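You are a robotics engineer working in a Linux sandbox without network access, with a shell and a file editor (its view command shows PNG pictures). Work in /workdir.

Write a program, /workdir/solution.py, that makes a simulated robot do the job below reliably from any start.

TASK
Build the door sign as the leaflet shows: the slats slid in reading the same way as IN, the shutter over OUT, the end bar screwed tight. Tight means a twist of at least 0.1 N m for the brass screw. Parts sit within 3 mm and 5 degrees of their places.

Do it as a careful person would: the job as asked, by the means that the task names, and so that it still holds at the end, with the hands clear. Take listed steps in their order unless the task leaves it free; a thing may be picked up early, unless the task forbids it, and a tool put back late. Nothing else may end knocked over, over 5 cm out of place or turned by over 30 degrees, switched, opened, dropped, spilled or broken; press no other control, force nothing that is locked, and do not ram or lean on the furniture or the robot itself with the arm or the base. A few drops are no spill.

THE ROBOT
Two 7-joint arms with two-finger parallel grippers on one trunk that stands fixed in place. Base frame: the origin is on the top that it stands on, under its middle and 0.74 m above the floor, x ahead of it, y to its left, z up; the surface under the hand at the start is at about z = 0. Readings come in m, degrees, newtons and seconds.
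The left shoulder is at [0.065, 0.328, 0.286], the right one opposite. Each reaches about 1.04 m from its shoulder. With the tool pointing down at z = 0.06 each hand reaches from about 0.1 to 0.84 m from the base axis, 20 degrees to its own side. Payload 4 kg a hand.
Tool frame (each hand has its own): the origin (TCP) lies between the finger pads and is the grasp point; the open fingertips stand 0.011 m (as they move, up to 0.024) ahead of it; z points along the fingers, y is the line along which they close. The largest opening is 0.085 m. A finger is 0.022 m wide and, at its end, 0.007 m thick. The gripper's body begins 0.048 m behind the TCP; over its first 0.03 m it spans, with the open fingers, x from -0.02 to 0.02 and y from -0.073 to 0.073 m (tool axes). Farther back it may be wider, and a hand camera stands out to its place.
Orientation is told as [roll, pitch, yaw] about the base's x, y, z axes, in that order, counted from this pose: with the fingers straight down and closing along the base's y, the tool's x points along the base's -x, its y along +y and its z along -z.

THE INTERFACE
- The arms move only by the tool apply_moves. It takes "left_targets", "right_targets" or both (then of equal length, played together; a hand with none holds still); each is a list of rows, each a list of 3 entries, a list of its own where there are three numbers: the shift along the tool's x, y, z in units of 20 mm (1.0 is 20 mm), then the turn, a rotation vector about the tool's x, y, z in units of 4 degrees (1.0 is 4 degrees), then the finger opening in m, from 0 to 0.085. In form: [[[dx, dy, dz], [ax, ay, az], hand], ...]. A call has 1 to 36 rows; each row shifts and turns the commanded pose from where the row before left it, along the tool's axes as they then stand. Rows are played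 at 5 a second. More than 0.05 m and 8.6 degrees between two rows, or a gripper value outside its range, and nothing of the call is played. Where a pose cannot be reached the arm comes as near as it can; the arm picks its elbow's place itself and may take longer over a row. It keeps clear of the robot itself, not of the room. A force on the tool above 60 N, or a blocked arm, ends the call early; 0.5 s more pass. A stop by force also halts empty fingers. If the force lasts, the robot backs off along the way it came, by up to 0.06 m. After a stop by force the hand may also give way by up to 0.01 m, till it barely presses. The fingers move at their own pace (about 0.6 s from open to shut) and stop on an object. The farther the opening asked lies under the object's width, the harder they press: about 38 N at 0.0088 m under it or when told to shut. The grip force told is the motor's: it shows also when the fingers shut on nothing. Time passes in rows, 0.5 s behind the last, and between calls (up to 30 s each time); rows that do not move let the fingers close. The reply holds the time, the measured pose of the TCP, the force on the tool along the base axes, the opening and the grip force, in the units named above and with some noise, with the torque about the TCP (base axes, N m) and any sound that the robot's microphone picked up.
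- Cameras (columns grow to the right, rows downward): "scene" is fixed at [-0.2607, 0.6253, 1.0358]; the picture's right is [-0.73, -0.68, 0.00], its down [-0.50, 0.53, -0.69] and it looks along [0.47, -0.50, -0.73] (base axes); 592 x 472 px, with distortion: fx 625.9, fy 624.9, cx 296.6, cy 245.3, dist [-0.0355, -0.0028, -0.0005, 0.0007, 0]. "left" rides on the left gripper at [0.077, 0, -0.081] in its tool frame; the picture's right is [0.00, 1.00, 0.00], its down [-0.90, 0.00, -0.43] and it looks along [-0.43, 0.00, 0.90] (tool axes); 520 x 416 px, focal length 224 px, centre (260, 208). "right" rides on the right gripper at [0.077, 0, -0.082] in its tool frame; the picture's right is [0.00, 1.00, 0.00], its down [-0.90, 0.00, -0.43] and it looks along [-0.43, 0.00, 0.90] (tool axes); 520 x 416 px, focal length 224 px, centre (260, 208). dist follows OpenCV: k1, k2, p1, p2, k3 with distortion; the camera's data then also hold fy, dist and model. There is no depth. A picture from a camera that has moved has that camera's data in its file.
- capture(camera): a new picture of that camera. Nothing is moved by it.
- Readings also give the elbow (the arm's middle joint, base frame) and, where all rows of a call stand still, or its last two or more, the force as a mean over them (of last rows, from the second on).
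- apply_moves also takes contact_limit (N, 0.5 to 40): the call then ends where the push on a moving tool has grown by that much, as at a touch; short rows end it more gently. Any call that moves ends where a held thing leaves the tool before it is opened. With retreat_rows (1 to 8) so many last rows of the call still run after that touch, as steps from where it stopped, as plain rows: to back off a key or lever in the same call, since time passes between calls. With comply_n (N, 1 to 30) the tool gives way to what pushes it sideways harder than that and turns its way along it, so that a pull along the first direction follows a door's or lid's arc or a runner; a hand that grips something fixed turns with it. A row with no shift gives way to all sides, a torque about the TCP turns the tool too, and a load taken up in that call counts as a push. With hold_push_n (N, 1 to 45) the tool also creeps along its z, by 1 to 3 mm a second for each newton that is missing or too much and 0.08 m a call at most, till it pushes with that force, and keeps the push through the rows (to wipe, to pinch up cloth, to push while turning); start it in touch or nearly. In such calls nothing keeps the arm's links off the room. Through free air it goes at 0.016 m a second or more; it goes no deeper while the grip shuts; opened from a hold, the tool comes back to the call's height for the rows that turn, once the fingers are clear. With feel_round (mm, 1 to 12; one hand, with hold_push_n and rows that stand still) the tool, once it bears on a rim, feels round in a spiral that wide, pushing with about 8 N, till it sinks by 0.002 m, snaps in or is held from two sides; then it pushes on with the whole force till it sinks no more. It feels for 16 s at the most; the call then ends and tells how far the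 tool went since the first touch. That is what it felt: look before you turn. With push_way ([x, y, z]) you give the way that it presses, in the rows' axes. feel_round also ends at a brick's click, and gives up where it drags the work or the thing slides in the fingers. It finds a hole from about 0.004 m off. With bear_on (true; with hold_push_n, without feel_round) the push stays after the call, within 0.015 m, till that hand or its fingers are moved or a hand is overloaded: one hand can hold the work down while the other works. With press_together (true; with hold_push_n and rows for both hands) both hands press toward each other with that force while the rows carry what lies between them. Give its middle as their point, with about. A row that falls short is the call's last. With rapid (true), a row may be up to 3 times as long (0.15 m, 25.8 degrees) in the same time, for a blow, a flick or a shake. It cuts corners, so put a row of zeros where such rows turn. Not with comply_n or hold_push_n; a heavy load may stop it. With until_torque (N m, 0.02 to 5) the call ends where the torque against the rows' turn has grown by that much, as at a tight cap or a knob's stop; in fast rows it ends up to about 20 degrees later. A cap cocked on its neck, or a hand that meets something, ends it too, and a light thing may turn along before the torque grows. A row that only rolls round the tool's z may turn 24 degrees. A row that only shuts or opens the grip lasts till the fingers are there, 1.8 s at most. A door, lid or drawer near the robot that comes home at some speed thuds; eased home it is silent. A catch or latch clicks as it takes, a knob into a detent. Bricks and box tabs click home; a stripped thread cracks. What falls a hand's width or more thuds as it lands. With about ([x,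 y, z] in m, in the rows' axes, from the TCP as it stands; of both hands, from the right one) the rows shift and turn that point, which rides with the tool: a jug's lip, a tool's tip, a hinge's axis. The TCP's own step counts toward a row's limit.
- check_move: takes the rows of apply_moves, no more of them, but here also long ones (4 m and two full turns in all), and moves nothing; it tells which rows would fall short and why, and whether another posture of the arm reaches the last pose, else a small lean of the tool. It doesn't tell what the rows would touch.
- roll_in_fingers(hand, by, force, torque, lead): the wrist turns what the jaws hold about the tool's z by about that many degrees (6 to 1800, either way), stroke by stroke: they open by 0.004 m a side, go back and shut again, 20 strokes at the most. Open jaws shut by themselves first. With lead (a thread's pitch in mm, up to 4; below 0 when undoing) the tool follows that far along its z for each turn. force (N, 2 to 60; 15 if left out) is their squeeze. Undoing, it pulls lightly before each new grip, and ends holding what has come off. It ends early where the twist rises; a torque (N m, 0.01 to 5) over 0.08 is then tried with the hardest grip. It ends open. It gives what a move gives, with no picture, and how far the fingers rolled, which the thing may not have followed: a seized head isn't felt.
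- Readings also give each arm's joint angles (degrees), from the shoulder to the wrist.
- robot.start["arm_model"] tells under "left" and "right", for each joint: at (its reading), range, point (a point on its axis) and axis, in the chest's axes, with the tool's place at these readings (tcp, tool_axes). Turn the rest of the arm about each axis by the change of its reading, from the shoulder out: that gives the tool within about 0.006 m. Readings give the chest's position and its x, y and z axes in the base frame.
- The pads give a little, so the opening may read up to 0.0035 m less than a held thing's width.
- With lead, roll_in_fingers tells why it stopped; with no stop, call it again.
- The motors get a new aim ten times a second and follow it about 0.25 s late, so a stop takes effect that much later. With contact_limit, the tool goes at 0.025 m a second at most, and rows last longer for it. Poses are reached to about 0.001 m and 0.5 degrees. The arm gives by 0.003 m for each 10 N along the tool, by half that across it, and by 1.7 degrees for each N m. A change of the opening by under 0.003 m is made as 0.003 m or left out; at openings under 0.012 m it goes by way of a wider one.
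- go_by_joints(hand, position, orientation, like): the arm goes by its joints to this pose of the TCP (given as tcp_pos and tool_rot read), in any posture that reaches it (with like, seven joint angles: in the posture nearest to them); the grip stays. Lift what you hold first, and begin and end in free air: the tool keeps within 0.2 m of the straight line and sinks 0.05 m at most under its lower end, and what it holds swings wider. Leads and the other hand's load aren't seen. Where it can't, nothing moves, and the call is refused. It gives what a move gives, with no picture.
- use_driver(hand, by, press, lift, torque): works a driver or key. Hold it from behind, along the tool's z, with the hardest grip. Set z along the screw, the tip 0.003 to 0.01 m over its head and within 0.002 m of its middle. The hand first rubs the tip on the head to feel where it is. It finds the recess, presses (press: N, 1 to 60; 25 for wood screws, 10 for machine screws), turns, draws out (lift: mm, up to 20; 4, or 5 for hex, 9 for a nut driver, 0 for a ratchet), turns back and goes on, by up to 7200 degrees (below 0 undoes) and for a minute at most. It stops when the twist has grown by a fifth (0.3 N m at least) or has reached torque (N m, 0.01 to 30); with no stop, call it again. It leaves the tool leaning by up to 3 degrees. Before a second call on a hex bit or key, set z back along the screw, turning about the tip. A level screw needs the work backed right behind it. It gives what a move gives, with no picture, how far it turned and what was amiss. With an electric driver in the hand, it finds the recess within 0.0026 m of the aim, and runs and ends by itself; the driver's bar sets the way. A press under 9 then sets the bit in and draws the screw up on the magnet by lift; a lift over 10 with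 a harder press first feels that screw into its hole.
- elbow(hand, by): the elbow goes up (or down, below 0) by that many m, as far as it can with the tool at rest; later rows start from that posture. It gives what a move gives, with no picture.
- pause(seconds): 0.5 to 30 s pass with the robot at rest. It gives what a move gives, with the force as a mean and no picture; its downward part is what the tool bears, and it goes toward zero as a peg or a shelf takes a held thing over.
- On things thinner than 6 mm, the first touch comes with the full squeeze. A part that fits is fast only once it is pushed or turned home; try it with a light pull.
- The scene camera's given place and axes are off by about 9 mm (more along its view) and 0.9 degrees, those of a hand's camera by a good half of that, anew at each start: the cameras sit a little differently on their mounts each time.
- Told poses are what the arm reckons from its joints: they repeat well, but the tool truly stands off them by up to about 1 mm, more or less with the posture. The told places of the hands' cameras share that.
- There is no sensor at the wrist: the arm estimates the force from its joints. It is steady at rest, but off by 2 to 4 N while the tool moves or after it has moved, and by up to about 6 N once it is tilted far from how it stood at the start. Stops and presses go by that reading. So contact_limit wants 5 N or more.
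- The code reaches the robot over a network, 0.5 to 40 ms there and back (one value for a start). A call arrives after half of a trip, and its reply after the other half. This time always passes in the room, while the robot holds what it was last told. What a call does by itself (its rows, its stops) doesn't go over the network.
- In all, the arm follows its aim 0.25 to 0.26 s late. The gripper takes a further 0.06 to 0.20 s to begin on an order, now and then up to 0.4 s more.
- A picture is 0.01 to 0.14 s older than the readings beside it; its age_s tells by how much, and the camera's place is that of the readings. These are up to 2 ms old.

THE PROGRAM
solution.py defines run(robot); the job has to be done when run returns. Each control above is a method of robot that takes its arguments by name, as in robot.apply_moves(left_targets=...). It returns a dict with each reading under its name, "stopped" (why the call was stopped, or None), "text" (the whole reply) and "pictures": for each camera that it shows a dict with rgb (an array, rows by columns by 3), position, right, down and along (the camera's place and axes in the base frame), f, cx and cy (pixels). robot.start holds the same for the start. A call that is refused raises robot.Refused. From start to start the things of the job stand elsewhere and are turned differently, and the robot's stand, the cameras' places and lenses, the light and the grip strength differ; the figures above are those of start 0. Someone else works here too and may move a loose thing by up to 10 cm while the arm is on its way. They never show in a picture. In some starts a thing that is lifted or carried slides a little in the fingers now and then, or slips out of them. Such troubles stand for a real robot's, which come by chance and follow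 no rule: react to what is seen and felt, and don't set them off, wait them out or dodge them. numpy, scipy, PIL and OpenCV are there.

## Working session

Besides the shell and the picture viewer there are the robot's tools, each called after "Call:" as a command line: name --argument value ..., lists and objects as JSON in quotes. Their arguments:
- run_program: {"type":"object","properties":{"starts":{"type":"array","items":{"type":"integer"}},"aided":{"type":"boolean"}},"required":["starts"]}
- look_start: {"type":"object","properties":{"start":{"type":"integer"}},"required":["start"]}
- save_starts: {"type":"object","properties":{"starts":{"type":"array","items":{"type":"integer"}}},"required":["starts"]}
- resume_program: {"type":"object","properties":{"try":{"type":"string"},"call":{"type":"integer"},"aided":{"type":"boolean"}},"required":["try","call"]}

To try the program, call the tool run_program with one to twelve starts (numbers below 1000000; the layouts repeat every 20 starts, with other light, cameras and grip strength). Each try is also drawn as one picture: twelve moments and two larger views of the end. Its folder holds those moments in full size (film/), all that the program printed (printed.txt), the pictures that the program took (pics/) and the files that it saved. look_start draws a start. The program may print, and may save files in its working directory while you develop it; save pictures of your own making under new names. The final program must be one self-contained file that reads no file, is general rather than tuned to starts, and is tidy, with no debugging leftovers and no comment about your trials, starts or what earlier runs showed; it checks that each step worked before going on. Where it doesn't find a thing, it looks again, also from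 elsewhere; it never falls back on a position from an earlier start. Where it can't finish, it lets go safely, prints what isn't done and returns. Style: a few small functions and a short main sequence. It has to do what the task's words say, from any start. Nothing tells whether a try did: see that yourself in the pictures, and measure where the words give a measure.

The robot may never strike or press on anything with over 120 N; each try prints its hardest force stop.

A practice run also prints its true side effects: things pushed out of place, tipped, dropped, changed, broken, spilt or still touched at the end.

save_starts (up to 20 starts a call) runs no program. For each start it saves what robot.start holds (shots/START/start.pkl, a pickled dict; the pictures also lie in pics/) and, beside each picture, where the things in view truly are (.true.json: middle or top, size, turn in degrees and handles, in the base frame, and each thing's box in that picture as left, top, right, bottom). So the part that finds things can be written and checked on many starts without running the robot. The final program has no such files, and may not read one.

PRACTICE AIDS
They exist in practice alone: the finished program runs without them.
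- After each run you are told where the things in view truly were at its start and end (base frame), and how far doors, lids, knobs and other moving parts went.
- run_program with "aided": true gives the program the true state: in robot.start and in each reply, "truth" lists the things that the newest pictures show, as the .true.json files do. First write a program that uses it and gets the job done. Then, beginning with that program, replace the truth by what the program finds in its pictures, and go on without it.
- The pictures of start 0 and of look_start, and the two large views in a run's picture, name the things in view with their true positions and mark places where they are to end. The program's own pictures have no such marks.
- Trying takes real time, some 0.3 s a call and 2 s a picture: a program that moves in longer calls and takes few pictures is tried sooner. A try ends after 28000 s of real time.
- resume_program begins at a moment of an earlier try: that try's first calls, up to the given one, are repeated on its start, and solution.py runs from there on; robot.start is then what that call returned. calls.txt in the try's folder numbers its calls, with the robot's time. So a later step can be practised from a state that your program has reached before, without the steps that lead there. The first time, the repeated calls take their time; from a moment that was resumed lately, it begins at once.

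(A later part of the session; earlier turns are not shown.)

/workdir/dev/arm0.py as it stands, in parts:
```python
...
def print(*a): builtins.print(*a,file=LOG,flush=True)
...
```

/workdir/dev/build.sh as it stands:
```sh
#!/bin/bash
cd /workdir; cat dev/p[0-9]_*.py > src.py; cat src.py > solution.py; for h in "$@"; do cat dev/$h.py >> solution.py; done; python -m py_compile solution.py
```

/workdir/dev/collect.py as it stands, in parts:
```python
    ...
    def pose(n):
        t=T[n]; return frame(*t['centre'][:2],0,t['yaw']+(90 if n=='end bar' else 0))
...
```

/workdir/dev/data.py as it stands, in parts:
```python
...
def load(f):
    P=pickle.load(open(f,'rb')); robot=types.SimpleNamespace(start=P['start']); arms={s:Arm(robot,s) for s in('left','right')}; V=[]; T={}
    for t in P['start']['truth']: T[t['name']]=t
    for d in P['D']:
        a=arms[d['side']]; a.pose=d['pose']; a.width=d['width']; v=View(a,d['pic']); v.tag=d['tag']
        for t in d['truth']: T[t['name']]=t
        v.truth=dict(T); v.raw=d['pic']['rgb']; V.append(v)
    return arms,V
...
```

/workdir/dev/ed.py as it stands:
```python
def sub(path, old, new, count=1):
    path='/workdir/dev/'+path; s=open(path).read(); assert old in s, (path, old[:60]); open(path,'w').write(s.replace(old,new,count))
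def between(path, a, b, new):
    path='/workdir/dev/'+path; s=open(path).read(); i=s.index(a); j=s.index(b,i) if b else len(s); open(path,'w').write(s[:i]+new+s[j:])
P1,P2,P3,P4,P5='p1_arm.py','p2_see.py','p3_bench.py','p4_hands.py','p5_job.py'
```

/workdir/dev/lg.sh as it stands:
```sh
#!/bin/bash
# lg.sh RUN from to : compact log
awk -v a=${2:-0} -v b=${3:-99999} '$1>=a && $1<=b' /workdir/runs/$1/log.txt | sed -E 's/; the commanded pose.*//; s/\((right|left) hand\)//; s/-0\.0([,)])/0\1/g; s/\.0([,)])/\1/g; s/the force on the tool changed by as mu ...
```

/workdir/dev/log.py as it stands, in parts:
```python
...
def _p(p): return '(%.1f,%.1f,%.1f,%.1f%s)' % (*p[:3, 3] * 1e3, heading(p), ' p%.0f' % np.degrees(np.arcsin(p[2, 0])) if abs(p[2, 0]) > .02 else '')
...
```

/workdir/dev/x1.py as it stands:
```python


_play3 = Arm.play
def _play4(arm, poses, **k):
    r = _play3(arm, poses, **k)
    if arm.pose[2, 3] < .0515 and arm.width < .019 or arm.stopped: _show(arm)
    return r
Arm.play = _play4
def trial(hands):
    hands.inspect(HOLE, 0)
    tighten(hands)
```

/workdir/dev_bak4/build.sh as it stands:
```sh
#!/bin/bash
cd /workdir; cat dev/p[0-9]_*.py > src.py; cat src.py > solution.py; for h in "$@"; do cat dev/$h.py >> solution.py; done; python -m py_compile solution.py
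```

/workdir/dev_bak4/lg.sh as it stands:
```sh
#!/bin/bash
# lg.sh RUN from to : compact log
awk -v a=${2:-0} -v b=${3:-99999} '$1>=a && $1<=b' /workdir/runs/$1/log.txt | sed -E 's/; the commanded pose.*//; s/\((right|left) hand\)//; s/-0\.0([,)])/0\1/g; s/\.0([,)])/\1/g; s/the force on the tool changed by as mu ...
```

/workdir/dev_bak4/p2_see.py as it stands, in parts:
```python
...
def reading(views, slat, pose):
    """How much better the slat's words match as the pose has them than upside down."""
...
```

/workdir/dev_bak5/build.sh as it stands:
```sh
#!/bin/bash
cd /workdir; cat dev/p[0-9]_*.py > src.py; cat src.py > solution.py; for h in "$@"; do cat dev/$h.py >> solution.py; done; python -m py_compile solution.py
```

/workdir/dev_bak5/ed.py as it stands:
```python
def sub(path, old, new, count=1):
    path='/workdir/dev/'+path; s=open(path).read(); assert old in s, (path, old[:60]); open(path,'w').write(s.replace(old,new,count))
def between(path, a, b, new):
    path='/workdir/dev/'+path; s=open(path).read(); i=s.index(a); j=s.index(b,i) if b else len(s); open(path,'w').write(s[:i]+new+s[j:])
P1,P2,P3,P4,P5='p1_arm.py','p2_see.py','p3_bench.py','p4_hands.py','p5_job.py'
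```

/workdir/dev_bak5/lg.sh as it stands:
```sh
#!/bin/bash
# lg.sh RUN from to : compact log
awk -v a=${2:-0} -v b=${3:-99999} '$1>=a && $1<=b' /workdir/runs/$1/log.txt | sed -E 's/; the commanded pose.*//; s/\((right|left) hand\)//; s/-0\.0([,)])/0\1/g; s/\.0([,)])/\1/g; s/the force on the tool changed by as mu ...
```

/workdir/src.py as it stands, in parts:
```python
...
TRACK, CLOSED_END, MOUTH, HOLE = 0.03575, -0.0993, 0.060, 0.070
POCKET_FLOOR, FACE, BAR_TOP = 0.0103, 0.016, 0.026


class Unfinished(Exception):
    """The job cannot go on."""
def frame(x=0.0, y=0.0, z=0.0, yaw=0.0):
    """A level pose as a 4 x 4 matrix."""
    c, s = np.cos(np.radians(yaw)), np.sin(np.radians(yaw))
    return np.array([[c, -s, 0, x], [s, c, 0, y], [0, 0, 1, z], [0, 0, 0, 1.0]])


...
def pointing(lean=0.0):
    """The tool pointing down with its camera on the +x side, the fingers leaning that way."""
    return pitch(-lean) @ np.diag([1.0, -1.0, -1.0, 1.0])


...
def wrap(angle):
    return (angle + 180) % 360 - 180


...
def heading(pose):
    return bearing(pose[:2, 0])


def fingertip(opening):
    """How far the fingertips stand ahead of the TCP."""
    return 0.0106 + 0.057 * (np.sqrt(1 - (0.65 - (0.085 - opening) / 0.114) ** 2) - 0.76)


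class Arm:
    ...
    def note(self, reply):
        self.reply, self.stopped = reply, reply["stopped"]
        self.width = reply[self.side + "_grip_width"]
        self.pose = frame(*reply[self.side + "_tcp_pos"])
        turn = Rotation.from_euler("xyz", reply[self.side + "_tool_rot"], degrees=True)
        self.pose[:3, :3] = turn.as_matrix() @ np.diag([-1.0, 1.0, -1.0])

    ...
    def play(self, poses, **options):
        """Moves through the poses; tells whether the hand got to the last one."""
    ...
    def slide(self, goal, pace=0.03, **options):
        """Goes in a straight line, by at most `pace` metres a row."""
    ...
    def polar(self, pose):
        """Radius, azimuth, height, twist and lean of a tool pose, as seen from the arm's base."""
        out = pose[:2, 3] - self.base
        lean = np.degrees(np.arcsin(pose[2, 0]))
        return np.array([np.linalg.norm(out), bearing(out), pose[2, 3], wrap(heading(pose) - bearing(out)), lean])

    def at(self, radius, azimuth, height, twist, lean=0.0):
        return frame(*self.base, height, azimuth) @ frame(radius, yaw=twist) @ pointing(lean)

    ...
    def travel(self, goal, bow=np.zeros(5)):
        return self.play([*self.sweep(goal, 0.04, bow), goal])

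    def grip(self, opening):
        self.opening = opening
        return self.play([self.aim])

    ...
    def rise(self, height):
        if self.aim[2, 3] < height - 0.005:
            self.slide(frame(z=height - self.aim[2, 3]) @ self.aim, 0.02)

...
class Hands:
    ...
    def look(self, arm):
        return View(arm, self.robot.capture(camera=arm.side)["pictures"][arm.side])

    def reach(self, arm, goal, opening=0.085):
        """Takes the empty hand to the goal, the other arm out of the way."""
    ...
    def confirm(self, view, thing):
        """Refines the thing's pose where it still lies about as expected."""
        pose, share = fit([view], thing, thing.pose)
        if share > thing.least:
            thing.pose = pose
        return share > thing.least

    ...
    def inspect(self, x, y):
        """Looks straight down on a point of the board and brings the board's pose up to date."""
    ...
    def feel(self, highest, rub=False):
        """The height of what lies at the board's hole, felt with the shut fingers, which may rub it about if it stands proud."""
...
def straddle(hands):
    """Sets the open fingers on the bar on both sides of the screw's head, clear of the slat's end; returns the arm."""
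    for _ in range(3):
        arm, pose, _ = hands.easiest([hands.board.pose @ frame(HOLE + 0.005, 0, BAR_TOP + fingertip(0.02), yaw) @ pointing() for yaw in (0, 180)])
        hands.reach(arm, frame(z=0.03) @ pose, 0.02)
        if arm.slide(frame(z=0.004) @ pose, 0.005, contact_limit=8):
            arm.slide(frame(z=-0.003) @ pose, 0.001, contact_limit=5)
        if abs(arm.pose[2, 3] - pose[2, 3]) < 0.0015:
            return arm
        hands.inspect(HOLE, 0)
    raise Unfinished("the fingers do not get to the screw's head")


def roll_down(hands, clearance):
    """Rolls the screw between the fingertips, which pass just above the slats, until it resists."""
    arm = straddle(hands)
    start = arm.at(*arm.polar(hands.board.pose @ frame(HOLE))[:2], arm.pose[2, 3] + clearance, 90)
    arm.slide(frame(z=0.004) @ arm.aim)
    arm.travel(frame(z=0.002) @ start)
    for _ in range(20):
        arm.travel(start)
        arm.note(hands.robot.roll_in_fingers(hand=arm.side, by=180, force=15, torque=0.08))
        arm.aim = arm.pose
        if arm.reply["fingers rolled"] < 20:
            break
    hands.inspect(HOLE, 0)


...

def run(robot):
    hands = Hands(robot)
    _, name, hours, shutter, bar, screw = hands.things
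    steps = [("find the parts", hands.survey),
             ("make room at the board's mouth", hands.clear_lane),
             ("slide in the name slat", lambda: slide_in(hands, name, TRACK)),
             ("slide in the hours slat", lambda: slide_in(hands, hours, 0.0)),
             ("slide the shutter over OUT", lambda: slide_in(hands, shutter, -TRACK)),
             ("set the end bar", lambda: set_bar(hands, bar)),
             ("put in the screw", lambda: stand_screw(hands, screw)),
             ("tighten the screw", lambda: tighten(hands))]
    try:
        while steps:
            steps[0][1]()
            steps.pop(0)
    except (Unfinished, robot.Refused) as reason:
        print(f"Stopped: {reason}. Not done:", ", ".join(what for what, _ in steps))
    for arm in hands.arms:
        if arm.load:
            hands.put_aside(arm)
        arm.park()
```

```bash
cd /workdir; head -3 runs/027_start0/calls.txt; sed -n 352,358p runs/027_start0/calls.txt; ls runs/027_start0 runs/027_start0/pics | head -20
cat > dev/x2.py <<'EOF'


def trial(hands):
    def yaws():
        hands.look(arm)
        return 'screw %s board %s' % (_T['brass screw']['yaw'], _T['door sign board']['yaw'])
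    def turn(total, step, **k):
        h0, base = heading(arm.pose), arm.aim
        H = hands.board.pose @ frame(HOLE)
        arm.play([H @ frame(yaw=-t) @ np.linalg.inv(H) @ base for t in np.arange(step, total + .1, step)], **k)
        r = (round(wrap(h0 - heading(arm.pose)), 1), bool(arm.stopped), arm.reply['left_moment'][2], round(arm.width * 1e3, 1))
        return base, r
    global log
    quiet = log
    hands.inspect(HOLE, 0)
    arm = straddle(hands)
    low = arm.aim
    arm.slide(frame(z=0.015) @ low)
    log = lambda *a: None
    for lim in (0.05, 0.1, 0.15):
        out = []
        for _ in range(6):
            base, r = turn(20, 2, until_torque=lim); out.append(r[:3])
            arm.slide(base)
        quiet('air', lim, *out)
    for lim in (0.1, 0.1, 0.15, 0.15, 0.2, 0.2, 0.25, 0.25, 0.3, 0.3):
        arm.opening = 0.02
        arm.slide(frame(z=0.0009) @ low, 0.004)
        arm.grip(0.0)
        tip = (arm.pose[2, 3] - fingertip(arm.width)) * 1e3
        base, r = turn(20, 2, until_torque=lim)
        arm.grip(0.02)
        arm.slide(frame(z=0.005) @ arm.aim)
        arm.slide(frame(z=0.04) @ low)
        quiet('screw', lim, r, 'tip %.1f' % tip, yaws())
    log = quiet
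EOF
echo '{"runs":["025_start0"],"call":279,"fitted":["screw"]}' > dev/resume.json; dev/build.sh log resume x2
```

```text
1 7.1 s go_by_joints
2 14.7 s go_by_joints
3 15.6 s apply_moves
352 798.5 s apply_moves
353 809.5 s roll_in_fingers
354 810.8 s apply_moves
355 812.1 s apply_moves
356 812.1 s capture
357 815.9 s apply_moves
358 817.8 s apply_moves
runs/027_start0:
calls.txt
film
film.png
log.txt
pics
printed.txt
solution.py
views.pkl

runs/027_start0/pics:
325_left.json
325_left.png
359_left.json
359_left.png
370_left.json
370_left.png
380_left.json
380_left.png
391_left.json
```

Call:
resume_program --try "027_start0" --call 355 --aided true

```text
start 0: the program ran to its end; ended at 978 s after 112 calls; force stops 0; side effects: none; picture: runs/028_start0/film.png
truly, at the start (base frame, m): door sign board middle [0.21, 0.083, 0.012], turned -88.0 degrees; name slat middle [0.468, 0.16, 0.006], turned -90.0 degrees; hours slat middle [0.373, 0.062, 0.006], turned 118.0 degrees; shutter middle [0.34, -0.152, 0.011], turned 117.0 degrees; end bar middle [0.478, -0.025, 0.008], turned 7.0 degrees; brass screw middle [0.382, 0.208, 0.004], turned 147.0 degrees; screw holder middle [0.418, -0.135, 0.009], turned -90.0 degrees; leaflet middle [0.632, 0.07, 0.133], turned -90.0 degrees; cross screwdriver middle [0.218, 0.29, 0.015], turned -156.0 degrees; letter c middle [0.441, 0.401, 0.008], turned -104.0 degrees; mug middle [0.65, -0.31, 0.048], turned 130.0 degrees; letter e middle [0.433, 0.48, 0.008], turned -84.0 degrees; letter i middle [0.441, 0.56, 0.008], turned -110.0 degrees
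truly, at the end (base frame, m): door sign board middle [0.209, 0.092, 0.012], turned -90.0 degrees; name slat middle [0.245, 0.113, 0.022], turned -90.0 degrees; hours slat middle [0.209, 0.113, 0.022], turned -90.0 degrees; shutter middle [0.173, 0.152, 0.027], turned 90.0 degrees; end bar middle [0.209, 0.022, 0.018], turned -90.0 degrees; brass screw middle [0.209, 0.022, 0.017], turned 126.0 degrees; screw holder middle [0.418, -0.135, 0.009], turned -90.0 degrees; cross screwdriver middle [0.218, 0.29, 0.015], turned -156.0 degrees; leaflet middle [0.632, 0.07, 0.133], turned -90.0 degrees
```

```bash
cd /workdir; W=250 dev/lg.sh $(ls runs | tail -1)
```

```text
281 814 follow [v281] OK s0.86 (208.5,92.3,0,-89) true(0.3,1.5,12,0) tilt0
281 814 inspect 0.07 0 -> v281 na(-20.4,35.4,22,0) ho(-21,-0.6,21,0) sh(-59.6,-36,27,180) en(70,-1.2,18,90) sc(70,-0.2,17,-134)
284 821 ! l wanted (209.8,17.3,47.1,-89) at (209.7,17.8,50,-89) w20.0 stopped in row 5 : TOUCH
297 842 air 0.05 (np.float64(7), True, -0.06) (np.float64(13.9), True, 0.05) (np.float64(8.8), True, -0.1) (np.float64(19.8), False, -0.05) (np.float64(16.5), True, -0.05) (np.float64(3.6), True, 0.1)
309 866 air 0.1 (np.float64(15.7), True, -0.03) (np.float64(19.8), False, -0.03) (np.float64(20), False, 0.06) (np.float64(19.9), False, -0.05) (np.float64(19.9), False, 0.05) (np.float64(10.6), True, 0.07)
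321 889 air 0.15 (np.float64(20.2), False, 0.11) (np.float64(19.8), False, -0.02) (np.float64(20), False, 0.07) (np.float64(20.1), False, 0.05) (np.float64(20), False, 0.1) (np.float64(19.9), False, -0.03)
328 896 screw 0.1 (np.float64(4.6), True, 0.06, 0) tip 27.2 screw 133.0 board -90.0
335 904 screw 0.1 (np.float64(0.2), True, 0.01, 10.7) tip 26.1 screw 132.0 board -90.0
342 912 screw 0.15 (np.float64(3.2), True, 0.02, 10.7) tip 26.5 screw 131.0 board -90.0
349 920 screw 0.15 (np.float64(1.6), True, 0.03, 10.7) tip 26.7 screw 129.0 board -90.0
356 928 screw 0.2 (np.float64(1.8), True, 0, 10.7) tip 26.6 screw 128.0 board -90.0
363 938 screw 0.2 (np.float64(19.8), False, 0.08, 0) tip 29.3 screw 128.0 board -90.0
370 948 screw 0.25 (np.float64(19.8), False, 0.14, 10.4) tip 26.5 screw 127.0 board -90.0
377 958 screw 0.25 (np.float64(19.7), False, 0.04, 0) tip 29.6 screw 127.0 board -90.0
384 968 screw 0.3 (np.float64(20.1), False, 0.07, 0) tip 29.4 screw 126.0 board -90.0
391 978 screw 0.3 (np.float64(19.6), False, 0.08, 0) tip 29.3 screw 126.0 board -90.0
391 978 END na(-21,36,22,0) ho(-21,0,22,0) sh(-60,-36,27,180) en(70,0,18,90) sc(70,0,17,-144)
```

```bash
cd /workdir/dev
python3 - <<'EOF'
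from ed import *
sub(P5,'frame(HOLE + 0.005, 0, BAR_TOP + fingertip(0.02), yaw)','frame(HOLE + 0.006, 0, BAR_TOP + fingertip(0.02), yaw)')
between(P5,'def roll_down(hands, clearance):','def run(robot):','''def roll_down(hands):
    """Rolls the screw between the fingertips, which pass just above the slats, until it resists or sinks out of their reach."""
    arm, stalls = straddle(hands), 0
    start = arm.at(*arm.polar(hands.board.pose @ frame(HOLE))[:2], arm.pose[2, 3] + 0.0021, 90)
    arm.slide(frame(z=0.004) @ arm.aim)
    for _ in range(20):
        arm.travel(frame(z=0.001) @ start)
        arm.slide(start)
        arm.note(hands.robot.roll_in_fingers(hand=arm.side, by=180, force=15, torque=0.08))
        arm.aim, stalls = arm.pose, stalls + (arm.reply["fingers rolled"] < 30)
        if stalls == 2:
            break
    hands.inspect(HOLE, 0)


def twist(hands):
    """Turns the head in short strokes with the hardest grip; tells whether it withstood the test torque three times running."""
    arm, axis, firm = straddle(hands), hands.board.pose @ frame(HOLE), 0
    stroke = [axis @ frame(yaw=turn) @ np.linalg.inv(axis) @ arm.aim for turn in range(14, -19, -2)]
    for _ in range(14):
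        arm.play([frame(z=0.002) @ pose for pose in (arm.aim, *stroke[::-4])] + stroke[:1] * 2)
        arm.grip(0.0)
        arm.play(stroke[1:5], until_torque=TEST_TORQUE)
        firm = firm + 1 if "torque" in str(arm.stopped) and arm.width > 0.009 else 0
        arm.slide(stroke[8 if firm else -1], 0.008)
        arm.grip(0.018)
        if firm == 3:
            break
    hands.inspect(HOLE, 0)
    return firm == 3


def tighten(hands):
    for _ in range(4):
        roll_down(hands)
        if twist(hands) and hands.feel(0.037) < 0.031:
            return
    raise Unfinished("the screw does not get tight")


''')
sub(P1,'POCKET_FLOOR, FACE, BAR_TOP = 0.0103, 0.016, 0.026\n','POCKET_FLOOR, FACE, BAR_TOP = 0.0103, 0.016, 0.026\n# The twist that the screw has to withstand: 0.1 N m and a margin for the error of the reading.\nTEST_TORQUE = 0.15\n')
open('x1.py','w').write('''

_grip3 = Arm.grip
def _grip4(arm, w):
    pre = 'end %.1f w%.1f tip %.1f |' % (heading(arm.pose), arm.width * 1e3, (arm.pose[2, 3] - fingertip(arm.width)) * 1e3)
    r = _grip3(arm, w)
    if w: log(pre)
    else: log('grip', _p(arm.pose), 'w%.1f tip %.1f' % (arm.width * 1e3, (arm.pose[2, 3] - fingertip(arm.width)) * 1e3), arm.reply[arm.side + '_gripper_force'])
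    return r
Arm.grip = _grip4
def trial(hands):
    hands.inspect(HOLE, 0)
    tighten(hands)
''')
EOF
cd ..; for s in 0 3 8 11 15; do grep -m1 tighten runs/025_start$s/log.txt; python3 - <<EOF
import pickle
print($s, [v['side'] for v in pickle.load(open('runs/025_start$s/views.pkl','rb'))][-1])
EOF
done; grep -h "ripper_force" runs/019_start*/printed.txt | head -2; dev/build.sh log resume x1
```

```text
 279  520  tighten 
0 left
 266  527  tighten 
3 right
 278  502  tighten 
8 left
 344  571  tighten 
11 right
 321  604  tighten 
15 right
```

Call:
resume_program --try "025_start0" --call 279 --aided true

```text
start 0: the program ran to its end; ended at 1039 s after 202 calls; force stops 0; side effects: none; picture: runs/029_start0/film.png
truly, at the start (base frame, m): door sign board middle [0.21, 0.083, 0.012], turned -88.0 degrees; name slat middle [0.468, 0.16, 0.006], turned -90.0 degrees; hours slat middle [0.373, 0.062, 0.006], turned 118.0 degrees; shutter middle [0.34, -0.152, 0.011], turned 117.0 degrees; end bar middle [0.478, -0.025, 0.008], turned 7.0 degrees; brass screw middle [0.382, 0.208, 0.004], turned 147.0 degrees; screw holder middle [0.418, -0.135, 0.009], turned -90.0 degrees; leaflet middle [0.632, 0.07, 0.133], turned -90.0 degrees; cross screwdriver middle [0.218, 0.29, 0.015], turned -156.0 degrees; letter c middle [0.441, 0.401, 0.008], turned -104.0 degrees; mug middle [0.65, -0.31, 0.048], turned 130.0 degrees; letter e middle [0.433, 0.48, 0.008], turned -84.0 degrees; letter i middle [0.441, 0.56, 0.008], turned -110.0 degrees
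truly, at the end (base frame, m): door sign board middle [0.216, 0.095, 0.012], turned -97.0 degrees; name slat middle [0.254, 0.111, 0.022], turned -97.0 degrees; hours slat middle [0.218, 0.115, 0.022], turned -97.0 degrees; shutter middle [0.187, 0.159, 0.027], turned 83.0 degrees; end bar middle [0.207, 0.026, 0.018], turned -97.0 degrees; brass screw middle [0.208, 0.026, 0.017], turned 106.0 degrees; screw holder middle [0.418, -0.135, 0.009], turned -90.0 degrees; cross screwdriver middle [0.218, 0.29, 0.015], turned -156.0 degrees; leaflet middle [0.632, 0.07, 0.133], turned -90.0 degrees; letter c middle [0.441, 0.401, 0.008], turned -104.0 degrees
```

```bash
cd /workdir; W=150 dev/lg.sh $(ls runs | tail -1) | head -70
```

```text
282 524 follow [v282] OK s0.82 (207.5,90.8,0,-88.7) true(-0.2,1.5,12,-0.3) tilt0
282 524 inspect 0.07 0 -> v282 na(-20.4,36.4,22,0) ho(-20,0.3,22,0) sh(-60.6,-35.9,27,180) en(70,0.8,18,90) sc(70,0.8,22,16)
282 524 tighten 
282 524 roll_down 
285 532 ! l wanted (209.3,14.8,47.1,-88.7) at (208.7,14.7,49.9,-88.5) w19.7 stopped in row 8 : TOUCH
289 556 roll 180.0 xyz [0.2097, 0.0229, 0.0509] q7 35.7 
292 570 roll 180.0 xyz [0.2103, 0.0213, 0.0524] q7 57.1 
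295 613 roll 180.0 xyz [0.2077, 0.0224, 0.0509] q7 49.5 
298 628 roll 180.0 xyz [0.2098, 0.0213, 0.0539] q7 51.4 
301 644 roll 180.0 xyz [0.2098, 0.021, 0.0527] q7 50.5 
304 660 roll 180.0 xyz [0.2104, 0.0213, 0.0515] q7 49.8 
307 676 roll 180.0 xyz [0.2098, 0.0209, 0.0539] q7 50.1 
310 691 roll 180.0 xyz [0.2095, 0.0207, 0.0526] q7 49.6 
313 717 roll 180.0 xyz [0.2083, 0.0209, 0.051] q7 56.0 
316 726 roll 0.0 xyz [0.2081, 0.0212, 0.0542] q7 -74.3 the grip shut on nothing
319 730 roll 0.0 xyz [0.2108, 0.0197, 0.0548] q7 -74.8 the grip shut on nothing
322 733 follow [v322] OK s0.94 (207.2,90.3,0,-89.5) true(0.3,1.8,12,-0.5) tilt0
322 733 inspect 0.07 0 -> v322 na(-20,36,22,0) ho(-21,-1,22,0) sh(-60,-36,27,180) en(69,0,18,90) sc(70,0,18,78)
322 733 twist 
325 741 ! l wanted (207.9,14.3,47.1,-89.5) at (207.8,14.4,49.8,-89.4) w19.7 stopped in row 9 : TOUCH
327 744 grip (209.5,14.1,50.1,-75.4) w10.4 tip 25.8 37.8
330 750 end -107.1 w10.4 tip 25.9 |
332 754 grip (208.8,13.9,50.1,-75.4) w10.4 tip 25.8 37.7
335 760 end -107.3 w10.4 tip 25.8 |
337 763 grip (208.6,13.2,50.2,-75.4) w10.4 tip 25.9 37.5
340 769 end -107.3 w10.4 tip 26.0 |
342 772 grip (207.9,13,50.1,-75.1) w10.4 tip 25.8 38.0
345 778 end -107.3 w10.4 tip 25.8 |
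347 782 grip (207.9,13.2,50.2,-75.1) w10.4 tip 25.9 38.1
350 788 end -107.0 w10.4 tip 25.7 |
352 791 grip (207.6,12.4,50.2,-75) w10.4 tip 25.9 38.0
353 792 ! l wanted (208.4,14.4,49.8,-83.4) at (207.2,12.6,50.3,-77.9) w10.4 stopped in row 3 : the torque grew by the amount asked
355 795 end -91.1 w10.4 tip 25.9 |
357 799 grip (209.4,14.3,50.2,-75.3) w10.4 tip 25.9 36.7
358 800 ! l wanted (208.4,14.4,49.8,-83.4) at (208.6,14,50.1,-81.6) w10.4 stopped in row 4 : the torque grew by the amount asked
360 803 end -91.4 w10.4 tip 25.8 |
362 806 grip (208.8,14.9,50.1,-75.6) w10.7 tip 25.8 38.1
365 812 end -107.3 w10.4 tip 26.2 |
367 815 grip (208.8,14.2,50.1,-75.5) w10.4 tip 25.8 37.8
370 822 end -107.3 w10.7 tip 25.9 |
372 825 grip (207.9,14.5,50.3,-75.5) w10.4 tip 26.0 37.3
375 830 end -107.0 w10.7 tip 26.0 |
377 834 grip (207.8,13.5,49.9,-75.4) w10.4 tip 25.6 37.7
378 836 ! l wanted (208.4,14.4,49.8,-83.4) at (206.8,13.4,49.9,-83.4) w10.4 stopped in row 4 : the torque grew by the amount asked
380 839 end -91.0 w10.4 tip 25.9 |
382 842 grip (209.7,13.8,50.2,-75.2) w10.4 tip 25.9 37.9
385 848 end -107.0 w10.7 tip 26.0 |
387 851 grip (209.6,14.1,50,-75.1) w10.4 tip 25.7 38.0
388 853 ! l wanted (208.4,14.4,49.8,-83.4) at (208.2,13.6,50.4,-81.5) w10.4 stopped in row 4 : the torque grew by the amount asked
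390 856 end -90.8 w10.4 tip 26.0 |
392 859 grip (209.3,14.7,50.2,-74.9) w10.4 tip 25.9 37.9
395 865 end -106.8 w10.7 tip 25.7 |
398 870 follow [v398] OK s0.96 (211.7,93.4,0,-93.8) true(-0.7,1.3,12,-0.2) tilt0
398 870 inspect 0.07 0 -> v398 na(-19.5,35.7,22,0) ho(-20,-0.4,22,0) sh(-59.6,-36.2,27,-180) en(70.2,-0.1,18,90) sc(70.2,-0.1,17,-151)
398 870 twist NO 
398 870 roll_down 
401 878 ! l wanted (206.6,17.6,47.1,-93.8) at (206.6,16.8,49.9,-93.4) w20.3 stopped in row 7 : TOUCH
405 894 roll 2.0 xyz [0.2066, 0.0237, 0.0509] q7 -72.7 the twist at the wrist rose to the torque asked for
408 912 roll 2.0 xyz [0.2066, 0.0235, 0.0509] q7 -69.2 the twist at the wrist rose to the torque asked for
411 915 follow [v411] OK s0.92 (211.5,92.8,0,-94.1) true(-0.3,1.5,12,0.1) tilt0
411 915 inspect 0.07 0 -> v411 na(-20.5,35.7,22,0) ho(-20,-0.4,21,0) sh(-59.6,-36.2,27,-180) en(69.2,-0.2,18,90) sc(69.2,-0.2,17,-151)
411 915 twist 
414 922 ! l wanted (206,17,47.1,-94.1) at (206.1,16.8,49.9,-94.4) w19.7 stopped in row 8 : TOUCH
416 926 grip (207.5,16.9,50,-80.3) w10.4 tip 25.7 37.9
419 932 end -112.0 w10.7 tip 26.1 |
421 935 grip (208.2,17.2,50.3,-80.2) w10.4 tip 26.0 38.0
424 942 end -111.8 w10.7 tip 26.0 |
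426 945 grip (207.7,17.4,50,-80.1) w10.4 tip 25.7 37.5
429 951 end -112.0 w10.7 tip 26.0 |
431 954 grip (208.2,17.2,50.1,-80) w10.4 tip 25.8 38.0
```

```bash
cd /workdir; cat > dev/x2.py <<'EOF'


def trial(hands):
    def yaws():
        hands.look(arm)
        return 'screw %s board %s' % (_T['brass screw']['yaw'], _T['door sign board']['yaw'])
    global log
    quiet = log
    hands.inspect(HOLE, 0)
    arm = straddle(hands)
    low = arm.aim
    log = lambda *a: None
    for k in (dict(by=12, force=60, torque=.12), dict(by=12, force=15, torque=.12), dict(by=12, force=60, torque=.15), dict(by=20, force=15, torque=.15), dict(by=20, force=15, torque=.2),
              dict(by=20, force=60, torque=.2), dict(by=20, force=15, torque=.4), dict(by=20, force=60, torque=.4), dict(by=20, force=60), dict(by=20, force=20), dict(by=20, force=8), dict(by=20, force=15, torque=.4, lead=.8)):
        arm.opening = 0.018
        arm.slide(low, 0.004)
        t0 = _NOW[0]
        r = hands.robot.roll_in_fingers(hand=arm.side, **k)
        arm.note(r); arm.aim = arm.pose
        txt = '%.0fs' % (_NOW[0] - t0), _p(np.linalg.inv(frame(*low[:3, 3], heading(low))) @ arm.pose), r['fingers rolled'], r['stopped'], r['text'].split('strokes:')[-1].split('truth')[0].strip()[:100]
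        arm.slide(frame(z=0.005) @ arm.aim)
        arm.slide(frame(z=0.04) @ low)
        quiet(*k.values(), *txt, yaws())
    log = quiet
EOF
dev/build.sh log resume x2
```

```text
(no output)
```

Call:
resume_program --try "027_start0" --call 355 --aided true

```text
start 0: the program ran to its end; ended at 951 s after 65 calls; force stops 0; side effects: none; picture: runs/030_start0/film.png
truly, at the start (base frame, m): door sign board middle [0.21, 0.083, 0.012], turned -88.0 degrees; name slat middle [0.468, 0.16, 0.006], turned -90.0 degrees; hours slat middle [0.373, 0.062, 0.006], turned 118.0 degrees; shutter middle [0.34, -0.152, 0.011], turned 117.0 degrees; end bar middle [0.478, -0.025, 0.008], turned 7.0 degrees; brass screw middle [0.382, 0.208, 0.004], turned 147.0 degrees; screw holder middle [0.418, -0.135, 0.009], turned -90.0 degrees; leaflet middle [0.632, 0.07, 0.133], turned -90.0 degrees; cross screwdriver middle [0.218, 0.29, 0.015], turned -156.0 degrees; letter c middle [0.441, 0.401, 0.008], turned -104.0 degrees; mug middle [0.65, -0.31, 0.048], turned 130.0 degrees; letter e middle [0.433, 0.48, 0.008], turned -84.0 degrees; letter i middle [0.441, 0.56, 0.008], turned -110.0 degrees
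truly, at the end (base frame, m): door sign board middle [0.22, 0.093, 0.012], turned -97.0 degrees; name slat middle [0.258, 0.109, 0.022], turned -97.0 degrees; hours slat middle [0.222, 0.113, 0.022], turned -97.0 degrees; shutter middle [0.192, 0.156, 0.027], turned 83.0 degrees; end bar middle [0.211, 0.024, 0.018], turned -97.0 degrees; brass screw middle [0.211, 0.024, 0.017], turned 115.0 degrees; screw holder middle [0.418, -0.135, 0.009], turned -90.0 degrees; cross screwdriver middle [0.218, 0.29, 0.015], turned -156.0 degrees; leaflet middle [0.632, 0.07, 0.133], turned -90.0 degrees
```

```bash
cd /workdir; W=250 dev/lg.sh $(ls runs | tail -1)
```

```text
281 814 follow [v281] OK s0.86 (208.4,92.3,0,-89) true(0.4,1.6,12,0) tilt0
281 814 inspect 0.07 0 -> v281 na(-20.4,35.4,22,0) ho(-21,-0.6,21,0) sh(-59.6,-36,27,180) en(70,-1.2,18,90) sc(70,-0.2,17,-134)
284 822 ! l wanted (209.8,16.4,47.1,-89) at (209.5,16.4,50,-89.2) w20.0 stopped in row 7 : TOUCH
289 831 12 60 0.12 6s (-0.2,-0.6,0.1,-11.7) 12.0 None 1 screw 133.0 board -89.0
294 847 12 15 0.12 11s (0,0.3,0.1,-1.5) 1.0 the twist at the wrist rose to the torque asked for 2
299 858 12 60 0.15 6s (-0.1,-0.7,0.4,-12) 12.0 None 1 screw 127.0 board -89.0
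304 868 20 15 0.15 6s (0.3,-0.2,0.4,-19.8) 20.0 None 1 screw 126.0 board -90.0
309 879 20 15 0.2 5s (-0.4,-1.3,0.3,-20) 20.0 None 1 screw 125.0 board -90.0
314 890 20 60 0.2 6s (0.2,-1,0.3,-20.2) 20.0 None 1 screw 125.0 board -90.0
319 900 20 15 0.4 5s (-0.5,0.8,0.7,-19.8) 20.0 None 1 screw 124.0 board -90.0
324 910 20 60 0.4 5s (0.1,-0.1,0.2,-20.2) 20.0 None 1 screw 122.0 board -91.0
329 920 20 60 5s (-0.4,-0.9,0,-20) 20.0 None 1 screw 121.0 board -93.0
334 930 20 20 5s (-0.3,-0.1,0.4,-19.9) 20.0 None 1 screw 119.0 board -94.0
339 941 20 8 5s (0.4,0.7,0.7,-20) 20.0 None 1 screw 117.0 board -95.0
344 951 20 15 0.4 0.8 5s (-0.6,-1.2,0.4,-20.1) 20.0 None 1 screw 115.0 board -97.0
344 951 END na(-20.5,35.8,22,0) ho(-20.1,-0.5,22,0) sh(-59.1,-35.5,27,180) en(69.6,-0.5,18,90) sc(69.6,-0.5,17,-148)
```

```bash
cd /workdir; cat > dev/x2.py <<'EOF'


def trial(hands):
    def yaws():
        hands.confirm(hands.look(arm), hands.board)
        return 'screw %s board %s' % (_T['brass screw']['yaw'], _T['door sign board']['yaw'])
    def at(t, z=0):
        H = hands.board.pose @ frame(HOLE)
        return frame(z=z) @ H @ frame(yaw=t) @ frame(0.006, 0, low[2, 3], flip) @ pointing()
    def turn(ts, z=0, **k):
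        h0 = heading(arm.pose)
        arm.play([at(t, z) for t in ts], **k)
        return '%.0f%s' % (wrap(h0 - heading(arm.pose)), '*' if arm.stopped else '')
    global log
    quiet = log
    hands.inspect(HOLE, 0)
    arm = straddle(hands)
    low = arm.aim
    flip = 180 * (abs(wrap(heading(low) - heading(hands.board.pose))) > 90)
    log = lambda *a: None
    for ts, k in (((4, -4), {}), ((4, -4, -12), {}), ((-8,), dict(rapid=True))):
        for lim in (0.1, 0.15):
            out = []
            for _ in range(4):
                arm.slide(at(12, .015))
                out.append(turn(ts, .015, until_torque=lim, **k))
            quiet('air', ts, lim, *out)
    for ts, k in (((4,), {}), ((4, -4), {}), ((4, -4, -12), {}), ((-8,), dict(rapid=True))):
        for lim in (0.15, 0.2, 0.25, 0.35):
            arm.opening = 0.018
            arm.slide(at(12, .006)); arm.slide(at(12), .002)
            arm.grip(0.0)
            r = turn(ts, until_torque=lim, **k), 'w%.1f' % (arm.width * 1e3)
            arm.grip(0.018)
            arm.slide(frame(z=0.005) @ arm.aim)
            arm.slide(at(0, .02))
            y = yaws()
            hands.board.pose = frame(*_T['door sign board']['centre'][:2], 0, _T['door sign board']['yaw'])
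            quiet('screw', ts, lim, *r, y)
    log = quiet
EOF
dev/build.sh log resume x2
```

```text
(no output)
```

Call:
resume_program --try "027_start0" --call 355 --aided true

```text
start 0: the program ran to its end; ended at 999 s after 181 calls; force stops 0; side effects: none; picture: runs/031_start0/film.png
truly, at the start (base frame, m): door sign board middle [0.21, 0.083, 0.012], turned -88.0 degrees; name slat middle [0.468, 0.16, 0.006], turned -90.0 degrees; hours slat middle [0.373, 0.062, 0.006], turned 118.0 degrees; shutter middle [0.34, -0.152, 0.011], turned 117.0 degrees; end bar middle [0.478, -0.025, 0.008], turned 7.0 degrees; brass screw middle [0.382, 0.208, 0.004], turned 147.0 degrees; screw holder middle [0.418, -0.135, 0.009], turned -90.0 degrees; leaflet middle [0.632, 0.07, 0.133], turned -90.0 degrees; cross screwdriver middle [0.218, 0.29, 0.015], turned -156.0 degrees; letter c middle [0.441, 0.401, 0.008], turned -104.0 degrees; mug middle [0.65, -0.31, 0.048], turned 130.0 degrees; letter e middle [0.433, 0.48, 0.008], turned -84.0 degrees; letter i middle [0.441, 0.56, 0.008], turned -110.0 degrees
truly, at the end (base frame, m): door sign board middle [0.252, 0.09, 0.012], turned -118.0 degrees; name slat middle [0.293, 0.091, 0.022], turned -118.0 degrees; hours slat middle [0.261, 0.108, 0.022], turned -118.0 degrees; shutter middle [0.247, 0.159, 0.027], turned 62.0 degrees; end bar middle [0.218, 0.028, 0.018], turned -118.0 degrees; brass screw middle [0.219, 0.029, 0.017], turned 92.0 degrees; screw holder middle [0.418, -0.135, 0.009], turned -90.0 degrees; cross screwdriver middle [0.218, 0.29, 0.015], turned -156.0 degrees; leaflet middle [0.632, 0.07, 0.133], turned -90.0 degrees; letter c middle [0.441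, 0.401, 0.008], turned -104.0 degrees
```

```bash
cd /workdir; W=250 dev/lg.sh $(ls runs | tail -1)
```

```text
281 814 follow [v281] OK s0.86 (208.4,92.4,0,-89) true(0.4,1.6,12,0) tilt0
281 814 inspect 0.07 0 -> v281 na(-20.4,35.4,22,0) ho(-21,-0.6,21,0) sh(-59.6,-36,27,180) en(70,-1.2,18,90) sc(70,-0.2,17,-134)
284 821 ! l wanted (209.8,16.4,47.1,-89) at (210,16.3,50,-89.2) w20.0 stopped in row 7 : TOUCH
292 831 air (4, -4) 0.1 16* 14* 16 16
300 840 air (4, -4) 0.15 16 16 16 16
308 850 air (4, -4, -12) 0.1 24 24 24 24
316 861 air (4, -4, -12) 0.15 24 24 24 24
324 870 air (-8,) 0.1 20 20 19* 20
332 879 air (-8,) 0.15 20 20 20 20
340 886 screw (4,) 0.15 8* w10.4 screw 129.0 board -90.0
348 894 screw (4,) 0.2 4* w10.4 screw 126.0 board -90.0
356 901 screw (4,) 0.25 8 w10.4 screw 125.0 board -90.0
364 908 screw (4,) 0.35 7 w10.4 screw 125.0 board -90.0
372 915 screw (4, -4) 0.15 16 w10.4 screw 120.0 board -93.0
380 923 screw (4, -4) 0.2 16 w10.4 screw 117.0 board -96.0
388 930 screw (4, -4) 0.25 16 w10.4 screw 116.0 board -97.0
396 937 screw (4, -4) 0.35 16 w10.4 screw 113.0 board -99.0
404 945 screw (4, -4, -12) 0.15 15* w10.4 screw 112.0 board -100.0
412 953 screw (4, -4, -12) 0.2 24 w10.7 screw 105.0 board -107.0
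420 960 screw (4, -4, -12) 0.25 23 w10.7 screw 103.0 board -108.0
428 968 screw (4, -4, -12) 0.35 24 w10.7 screw 102.0 board -109.0
436 976 screw (-8,) 0.15 20 w10.7 screw 99.0 board -111.0
444 983 screw (-8,) 0.2 20 w10.7 screw 97.0 board -113.0
452 991 screw (-8,) 0.25 20 w10.7 screw 95.0 board -115.0
460 999 screw (-8,) 0.35 20 w10.4 screw 92.0 board -118.0
460 999 END na(-20.1,35.7,22,0) ho(-20.1,-0.5,22,0) sh(-58.6,-36.8,27,-180) en(70.7,-0.9,18,90) sc(69.4,-0.5,17,-150)
```

```bash
cd /workdir
cat > dev/x2.py <<'EOF'


def trial(hands):
    def rel():
        hands.look(arm)
        return wrap(_T['brass screw']['yaw'] - _T['door sign board']['yaw'])
    def at(t, z=0):
        H = hands.board.pose @ frame(HOLE)
        return frame(z=z) @ H @ frame(yaw=t) @ frame(0.006, 0, low[2, 3], flip) @ pointing()
    global log
    quiet = log
    hands.inspect(HOLE, 0)
    arm = straddle(hands)
    low = arm.aim
    flip = 180 * (abs(wrap(heading(low) - heading(hands.board.pose))) > 90)
    log = lambda *a: None
    for stroke in range(11):
        arm.opening = 0.018
        arm.play([frame(z=.003) @ arm.aim]); arm.slide(at(12, .003)); arm.slide(at(12), .002)
        arm.grip(0.0)
        out = [rel()]
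        for t in (12, 4, -4):
            arm.play([at(t - k) for k in range(1, 9)])
            out.append(rel())
        quiet(*out, 'board', _T['door sign board']['yaw'])
        arm.grip(0.018)
    log = quiet
EOF
dev/build.sh log resume x2
```

```text
(no output)
```

Call:
resume_program --try "027_start0" --call 341 --aided true

```text
start 0: the program ran to its end; ended at 889 s after 137 calls; force stops 0; side effects: none; picture: runs/032_start0/film.png
truly, at the start (base frame, m): door sign board middle [0.21, 0.083, 0.012], turned -88.0 degrees; name slat middle [0.468, 0.16, 0.006], turned -90.0 degrees; hours slat middle [0.373, 0.062, 0.006], turned 118.0 degrees; shutter middle [0.34, -0.152, 0.011], turned 117.0 degrees; end bar middle [0.478, -0.025, 0.008], turned 7.0 degrees; brass screw middle [0.382, 0.208, 0.004], turned 147.0 degrees; screw holder middle [0.418, -0.135, 0.009], turned -90.0 degrees; leaflet middle [0.632, 0.07, 0.133], turned -90.0 degrees; cross screwdriver middle [0.218, 0.29, 0.015], turned -156.0 degrees; letter c middle [0.441, 0.401, 0.008], turned -104.0 degrees; mug middle [0.65, -0.31, 0.048], turned 130.0 degrees; letter e middle [0.433, 0.48, 0.008], turned -84.0 degrees; letter i middle [0.441, 0.56, 0.008], turned -110.0 degrees
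truly, at the end (base frame, m): door sign board middle [0.214, 0.094, 0.012], turned -93.0 degrees; name slat middle [0.25, 0.113, 0.022], turned -92.0 degrees; hours slat middle [0.215, 0.113, 0.022], turned -92.0 degrees; shutter middle [0.18, 0.155, 0.027], turned 88.0 degrees; end bar middle [0.21, 0.024, 0.018], turned -93.0 degrees; brass screw middle [0.211, 0.024, 0.017], turned 113.0 degrees; screw holder middle [0.418, -0.135, 0.009], turned -90.0 degrees; cross screwdriver middle [0.218, 0.29, 0.015], turned -156.0 degrees; leaflet middle [0.632, 0.07, 0.133], turned -90.0 degrees
```

```bash
cd /workdir; W=250 dev/lg.sh $(ls runs | tail -1)
```

```text
281 750 follow [v281] OK s0.87 (208.5,92.8,0,-89) true(-0.1,1.5,12,0) tilt0
281 750 inspect 0.07 0 -> v281 na(-19.4,35.3,22,0) ho(-18,-0.7,22,0) sh(-59.6,-36,27,180) en(71,-1.2,18,90) sc(70,-0.2,17,-16)
284 758 ! l wanted (209.8,16.8,47.1,-89) at (210,17.1,50,-89) w20.3 stopped in row 7 : TOUCH
295 769 -16.0 -24.0 -32.0 -40.0 board -89.0
307 781 -39.0 -47.0 -55.0 -63.0 board -90.0
319 793 -64.0 -72.0 -80.0 -88.0 board -89.0
331 805 -88.0 -96.0 -104.0 -112.0 board -89.0
343 817 -112.0 -120.0 -128.0 -130.0 board -89.0
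355 829 -130.0 -138.0 -144.0 -145.0 board -89.0
367 841 -144.0 -145.0 -146.0 -148.0 board -90.0
379 852 -148.0 -148.0 -149.0 -150.0 board -90.0
391 864 -150.0 -150.0 -151.0 -152.0 board -91.0
403 876 -152.0 -152.0 -153.0 -154.0 board -91.0
415 888 -154.0 -154.0 -154.0 -154.0 board -93.0
416 889 END na(-20.9,35,22,1) ho(-19,0,22,1) sh(-59.1,-37.1,27,-179) en(70.1,-0.3,18,90) sc(70.1,0.7,17,-154)
```

```bash
cd /workdir; cat > dev/x2.py <<'EOF'


def trial(hands):
    global log
    quiet = log
    hands.inspect(HOLE, 0)
    arm = straddle(hands)
    low = arm.aim
    log = lambda *a: None
    for opening in (0.0, 0.0, 0.0074):
        arm.opening = 0.018
        arm.slide(frame(z=0.005) @ low, .004)
        arm.grip(opening)
        out = ['grip %s w%.1f' % (arm.reply['left_gripper_force'], arm.width * 1e3)]
        for k in range(16):
            arm.play([frame(z=-0.001) @ arm.aim])
            out.append('%.1f:%.0f' % ((arm.pose[2, 3] - low[2, 3]) * 1e3, arm.reply['left_ft_force'][2]))
            if arm.pose[2, 3] - low[2, 3] < 0.0008: break
        quiet(*out)
        arm.slide(frame(z=low[2, 3] + 0.002 - arm.aim[2, 3]) @ arm.aim)
        arm.grip(0.018)
    log = quiet
    for t in _T.values():
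        if 'driver' in t['name']: log(t)
EOF
dev/build.sh log resume x2
```

```text
(no output)
```

Call:
resume_program --try "025_start0" --call 279 --aided true

```text
start 0: the program ran to its end; ended at 558 s after 36 calls; force stops 0; side effects: none; picture: runs/033_start0/film.png
truly, at the start (base frame, m): door sign board middle [0.21, 0.083, 0.012], turned -88.0 degrees; name slat middle [0.468, 0.16, 0.006], turned -90.0 degrees; hours slat middle [0.373, 0.062, 0.006], turned 118.0 degrees; shutter middle [0.34, -0.152, 0.011], turned 117.0 degrees; end bar middle [0.478, -0.025, 0.008], turned 7.0 degrees; brass screw middle [0.382, 0.208, 0.004], turned 147.0 degrees; screw holder middle [0.418, -0.135, 0.009], turned -90.0 degrees; leaflet middle [0.632, 0.07, 0.133], turned -90.0 degrees; cross screwdriver middle [0.218, 0.29, 0.015], turned -156.0 degrees; letter c middle [0.441, 0.401, 0.008], turned -104.0 degrees; mug middle [0.65, -0.31, 0.048], turned 130.0 degrees; letter e middle [0.433, 0.48, 0.008], turned -84.0 degrees; letter i middle [0.441, 0.56, 0.008], turned -110.0 degrees
truly, at the end (base frame, m): door sign board middle [0.208, 0.092, 0.012], turned -89.0 degrees; name slat middle [0.244, 0.113, 0.022], turned -89.0 degrees; hours slat middle [0.208, 0.112, 0.022], turned -89.0 degrees; shutter middle [0.172, 0.152, 0.027], turned 91.0 degrees; end bar middle [0.209, 0.022, 0.018], turned -90.0 degrees; brass screw middle [0.209, 0.022, 0.022], turned -72.0 degrees; screw holder middle [0.418, -0.135, 0.009], turned -90.0 degrees; cross screwdriver middle [0.218, 0.29, 0.015], turned -156.0 degrees; leaflet middle [0.632, 0.07, 0.133], turned -90.0 degrees
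```

```bash
cd /workdir; W=450 dev/lg.sh $(ls runs | tail -1)
```

```text
282 524 follow [v282] OK s0.81 (207.8,91.1,0,-88.6) true(0.1,1.2,12,-0.4) tilt0
282 524 inspect 0.07 0 -> v282 na(-20.4,36.4,22,0) ho(-20,0.3,22,0) sh(-60.6,-35.9,27,180) en(70,0.8,18,90) sc(70,0.8,22,16)
285 532 ! l wanted (209.7,15.1,47.1,-88.6) at (209.2,14.9,49.9,-88.6) w20.3 stopped in row 9 : TOUCH
303 545 grip 38.0 w10.4 4.9:5 4.9:7 4.9:10 4.9:12 4.9:17 4.9:18 4.8:20 4.8:21 4.8:24 4.8:26 4.8:29 4.7:32 4.6:34 4.3:36 4.1:37 4.0:40
308 551 grip 37.1 w10.4 0.1:22
313 556 grip 20.3 w10.4 0.1:10
315 558 {'name': 'cross screwdriver', 'centre': [0.218, 0.29, 0.015], 'size': [0.204, 0.034, 0.031], 'yaw': -156, 'tilt': 0, 'foot_top_z': [0, 0.031], 'handles': [[0.27, 0.313, 0.015]]}
315 558 END na(-20.4,36.4,22,0) ho(-20,0.3,22,0) sh(-60.6,-34.9,27,180) en(70,-0.2,18,89) sc(70,-0.2,22,17)
```

```bash
cd /workdir; cat > dev/x2.py <<'EOF'


def trial(hands):
    global log
    quiet = log
    hands.inspect(HOLE, 0)
    arm = straddle(hands)
    low = arm.aim
    flip = 180 * (abs(wrap(heading(low) - heading(hands.board.pose))) > 90)
    def at(t, z=0):
        return hands.board.pose @ frame(0.046, 0, low[2, 3] - 0.003 + z, flip + t) @ pointing()
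    log = lambda *a: None
    arm.slide(frame(z=0.012) @ low)
    arm.opening = 0.0295
    for z in (0.015, 0):
        arm.slide(at(0, 0.015)); arm.slide(at(0, z), 0.003)
        if z == 0: arm.grip(0.0)
        M = []
        for k in range(40):
            s = 1 if k % 2 else -1
            arm.play([at(s * t, z) for t in (-2, 0, 2, 4)])
            M.append(-s * arm.reply['left_moment'][2])
        quiet('z', z, 'w%.1f' % (arm.width * 1e3), 'F', arm.reply['left_ft_force'], 'mean %.3f sd %.3f' % (np.mean(M), np.std(M)))
    for lim in (0.1, 0.15, 0.2, 0.25, 0.3):
        n = 0
        for k in range(6):
            arm.play([at(t) for t in (2, 0, -2, -4, -6)], until_torque=lim + 0.0)
            n += bool(arm.stopped)
            arm.slide(at(5)); arm.slide(at(4.6))
        quiet(lim, n, 'of 6', arm.reply['left_moment'][2])
    arm.grip(0.03); arm.rise(0.1)
    log = quiet
EOF
dev/build.sh log resume x2
```

```text
(no output)
```

Call:
resume_program --try "027_start0" --call 355 --aided true

```text
start 0: the program ran to its end; ended at 1033 s after 183 calls; force stops 0; side effects: none; picture: runs/034_start0/film.png
truly, at the start (base frame, m): door sign board middle [0.21, 0.083, 0.012], turned -88.0 degrees; name slat middle [0.468, 0.16, 0.006], turned -90.0 degrees; hours slat middle [0.373, 0.062, 0.006], turned 118.0 degrees; shutter middle [0.34, -0.152, 0.011], turned 117.0 degrees; end bar middle [0.478, -0.025, 0.008], turned 7.0 degrees; brass screw middle [0.382, 0.208, 0.004], turned 147.0 degrees; screw holder middle [0.418, -0.135, 0.009], turned -90.0 degrees; leaflet middle [0.632, 0.07, 0.133], turned -90.0 degrees; cross screwdriver middle [0.218, 0.29, 0.015], turned -156.0 degrees; letter c middle [0.441, 0.401, 0.008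], turned -104.0 degrees; mug middle [0.65, -0.31, 0.048], turned 130.0 degrees; letter e middle [0.433, 0.48, 0.008], turned -84.0 degrees; letter i middle [0.441, 0.56, 0.008], turned -110.0 degrees
truly, at the end (base frame, m): door sign board middle [0.204, 0.095, 0.012], turned -85.0 degrees; name slat middle [0.239, 0.116, 0.022], turned -85.0 degrees; hours slat middle [0.203, 0.112, 0.022], turned -84.0 degrees; shutter middle [0.164, 0.139, 0.027], turned 95.0 degrees; end bar middle [0.211, 0.025, 0.018], turned -85.0 degrees; brass screw middle [0.211, 0.025, 0.017], turned 141.0 degrees; cross screwdriver middle [0.218, 0.29, 0.015], turned -156.0 degrees; screw holder middle [0.418, -0.135, 0.009], turned -90.0 degrees; leaflet middle [0.632, 0.07, 0.133], turned -90.0 degrees; letter c middle [0.441, 0.401, 0.008], turned -104.0 degrees
```

```bash
cd /workdir; W=450 dev/lg.sh $(ls runs | tail -1)
```

```text
281 814 follow [v281] OK s0.86 (208.4,92.2,0,-89) true(0.2,1.6,12,0) tilt0
281 814 inspect 0.07 0 -> v281 na(-20.4,35.4,22,0) ho(-21,-0.6,21,0) sh(-59.6,-36,27,180) en(70,-1.2,18,90) sc(70,-0.2,17,-134)
284 822 ! l wanted (209.8,16.2,47.1,-89) at (209.7,16.4,50,-89.1) w20.0 stopped in row 7 : TOUCH
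327 877 z 0.015 w29.3 F [0.4, -0.4, 2.3] mean -0.003 sd 0.060
370 934 z 0 w24.9 F [1.8, -0.7, 1.0] mean 0.191 sd 0.064
388 951 0.1 6 of 6 -0.08
406 967 0.15 6 of 6 -0.07
424 985 0.2 6 of 6 -0.04
442 1007 0.25 2 of 6 -0.13
460 1030 0.3 3 of 6 0.01
462 1033 END na(-17.9,36.7,22,0) ho(-17,0.5,22,1) sh(-47.3,-36,27,-180) en(70.3,0.9,18,90) sc(70.3,0.9,17,-134)
```

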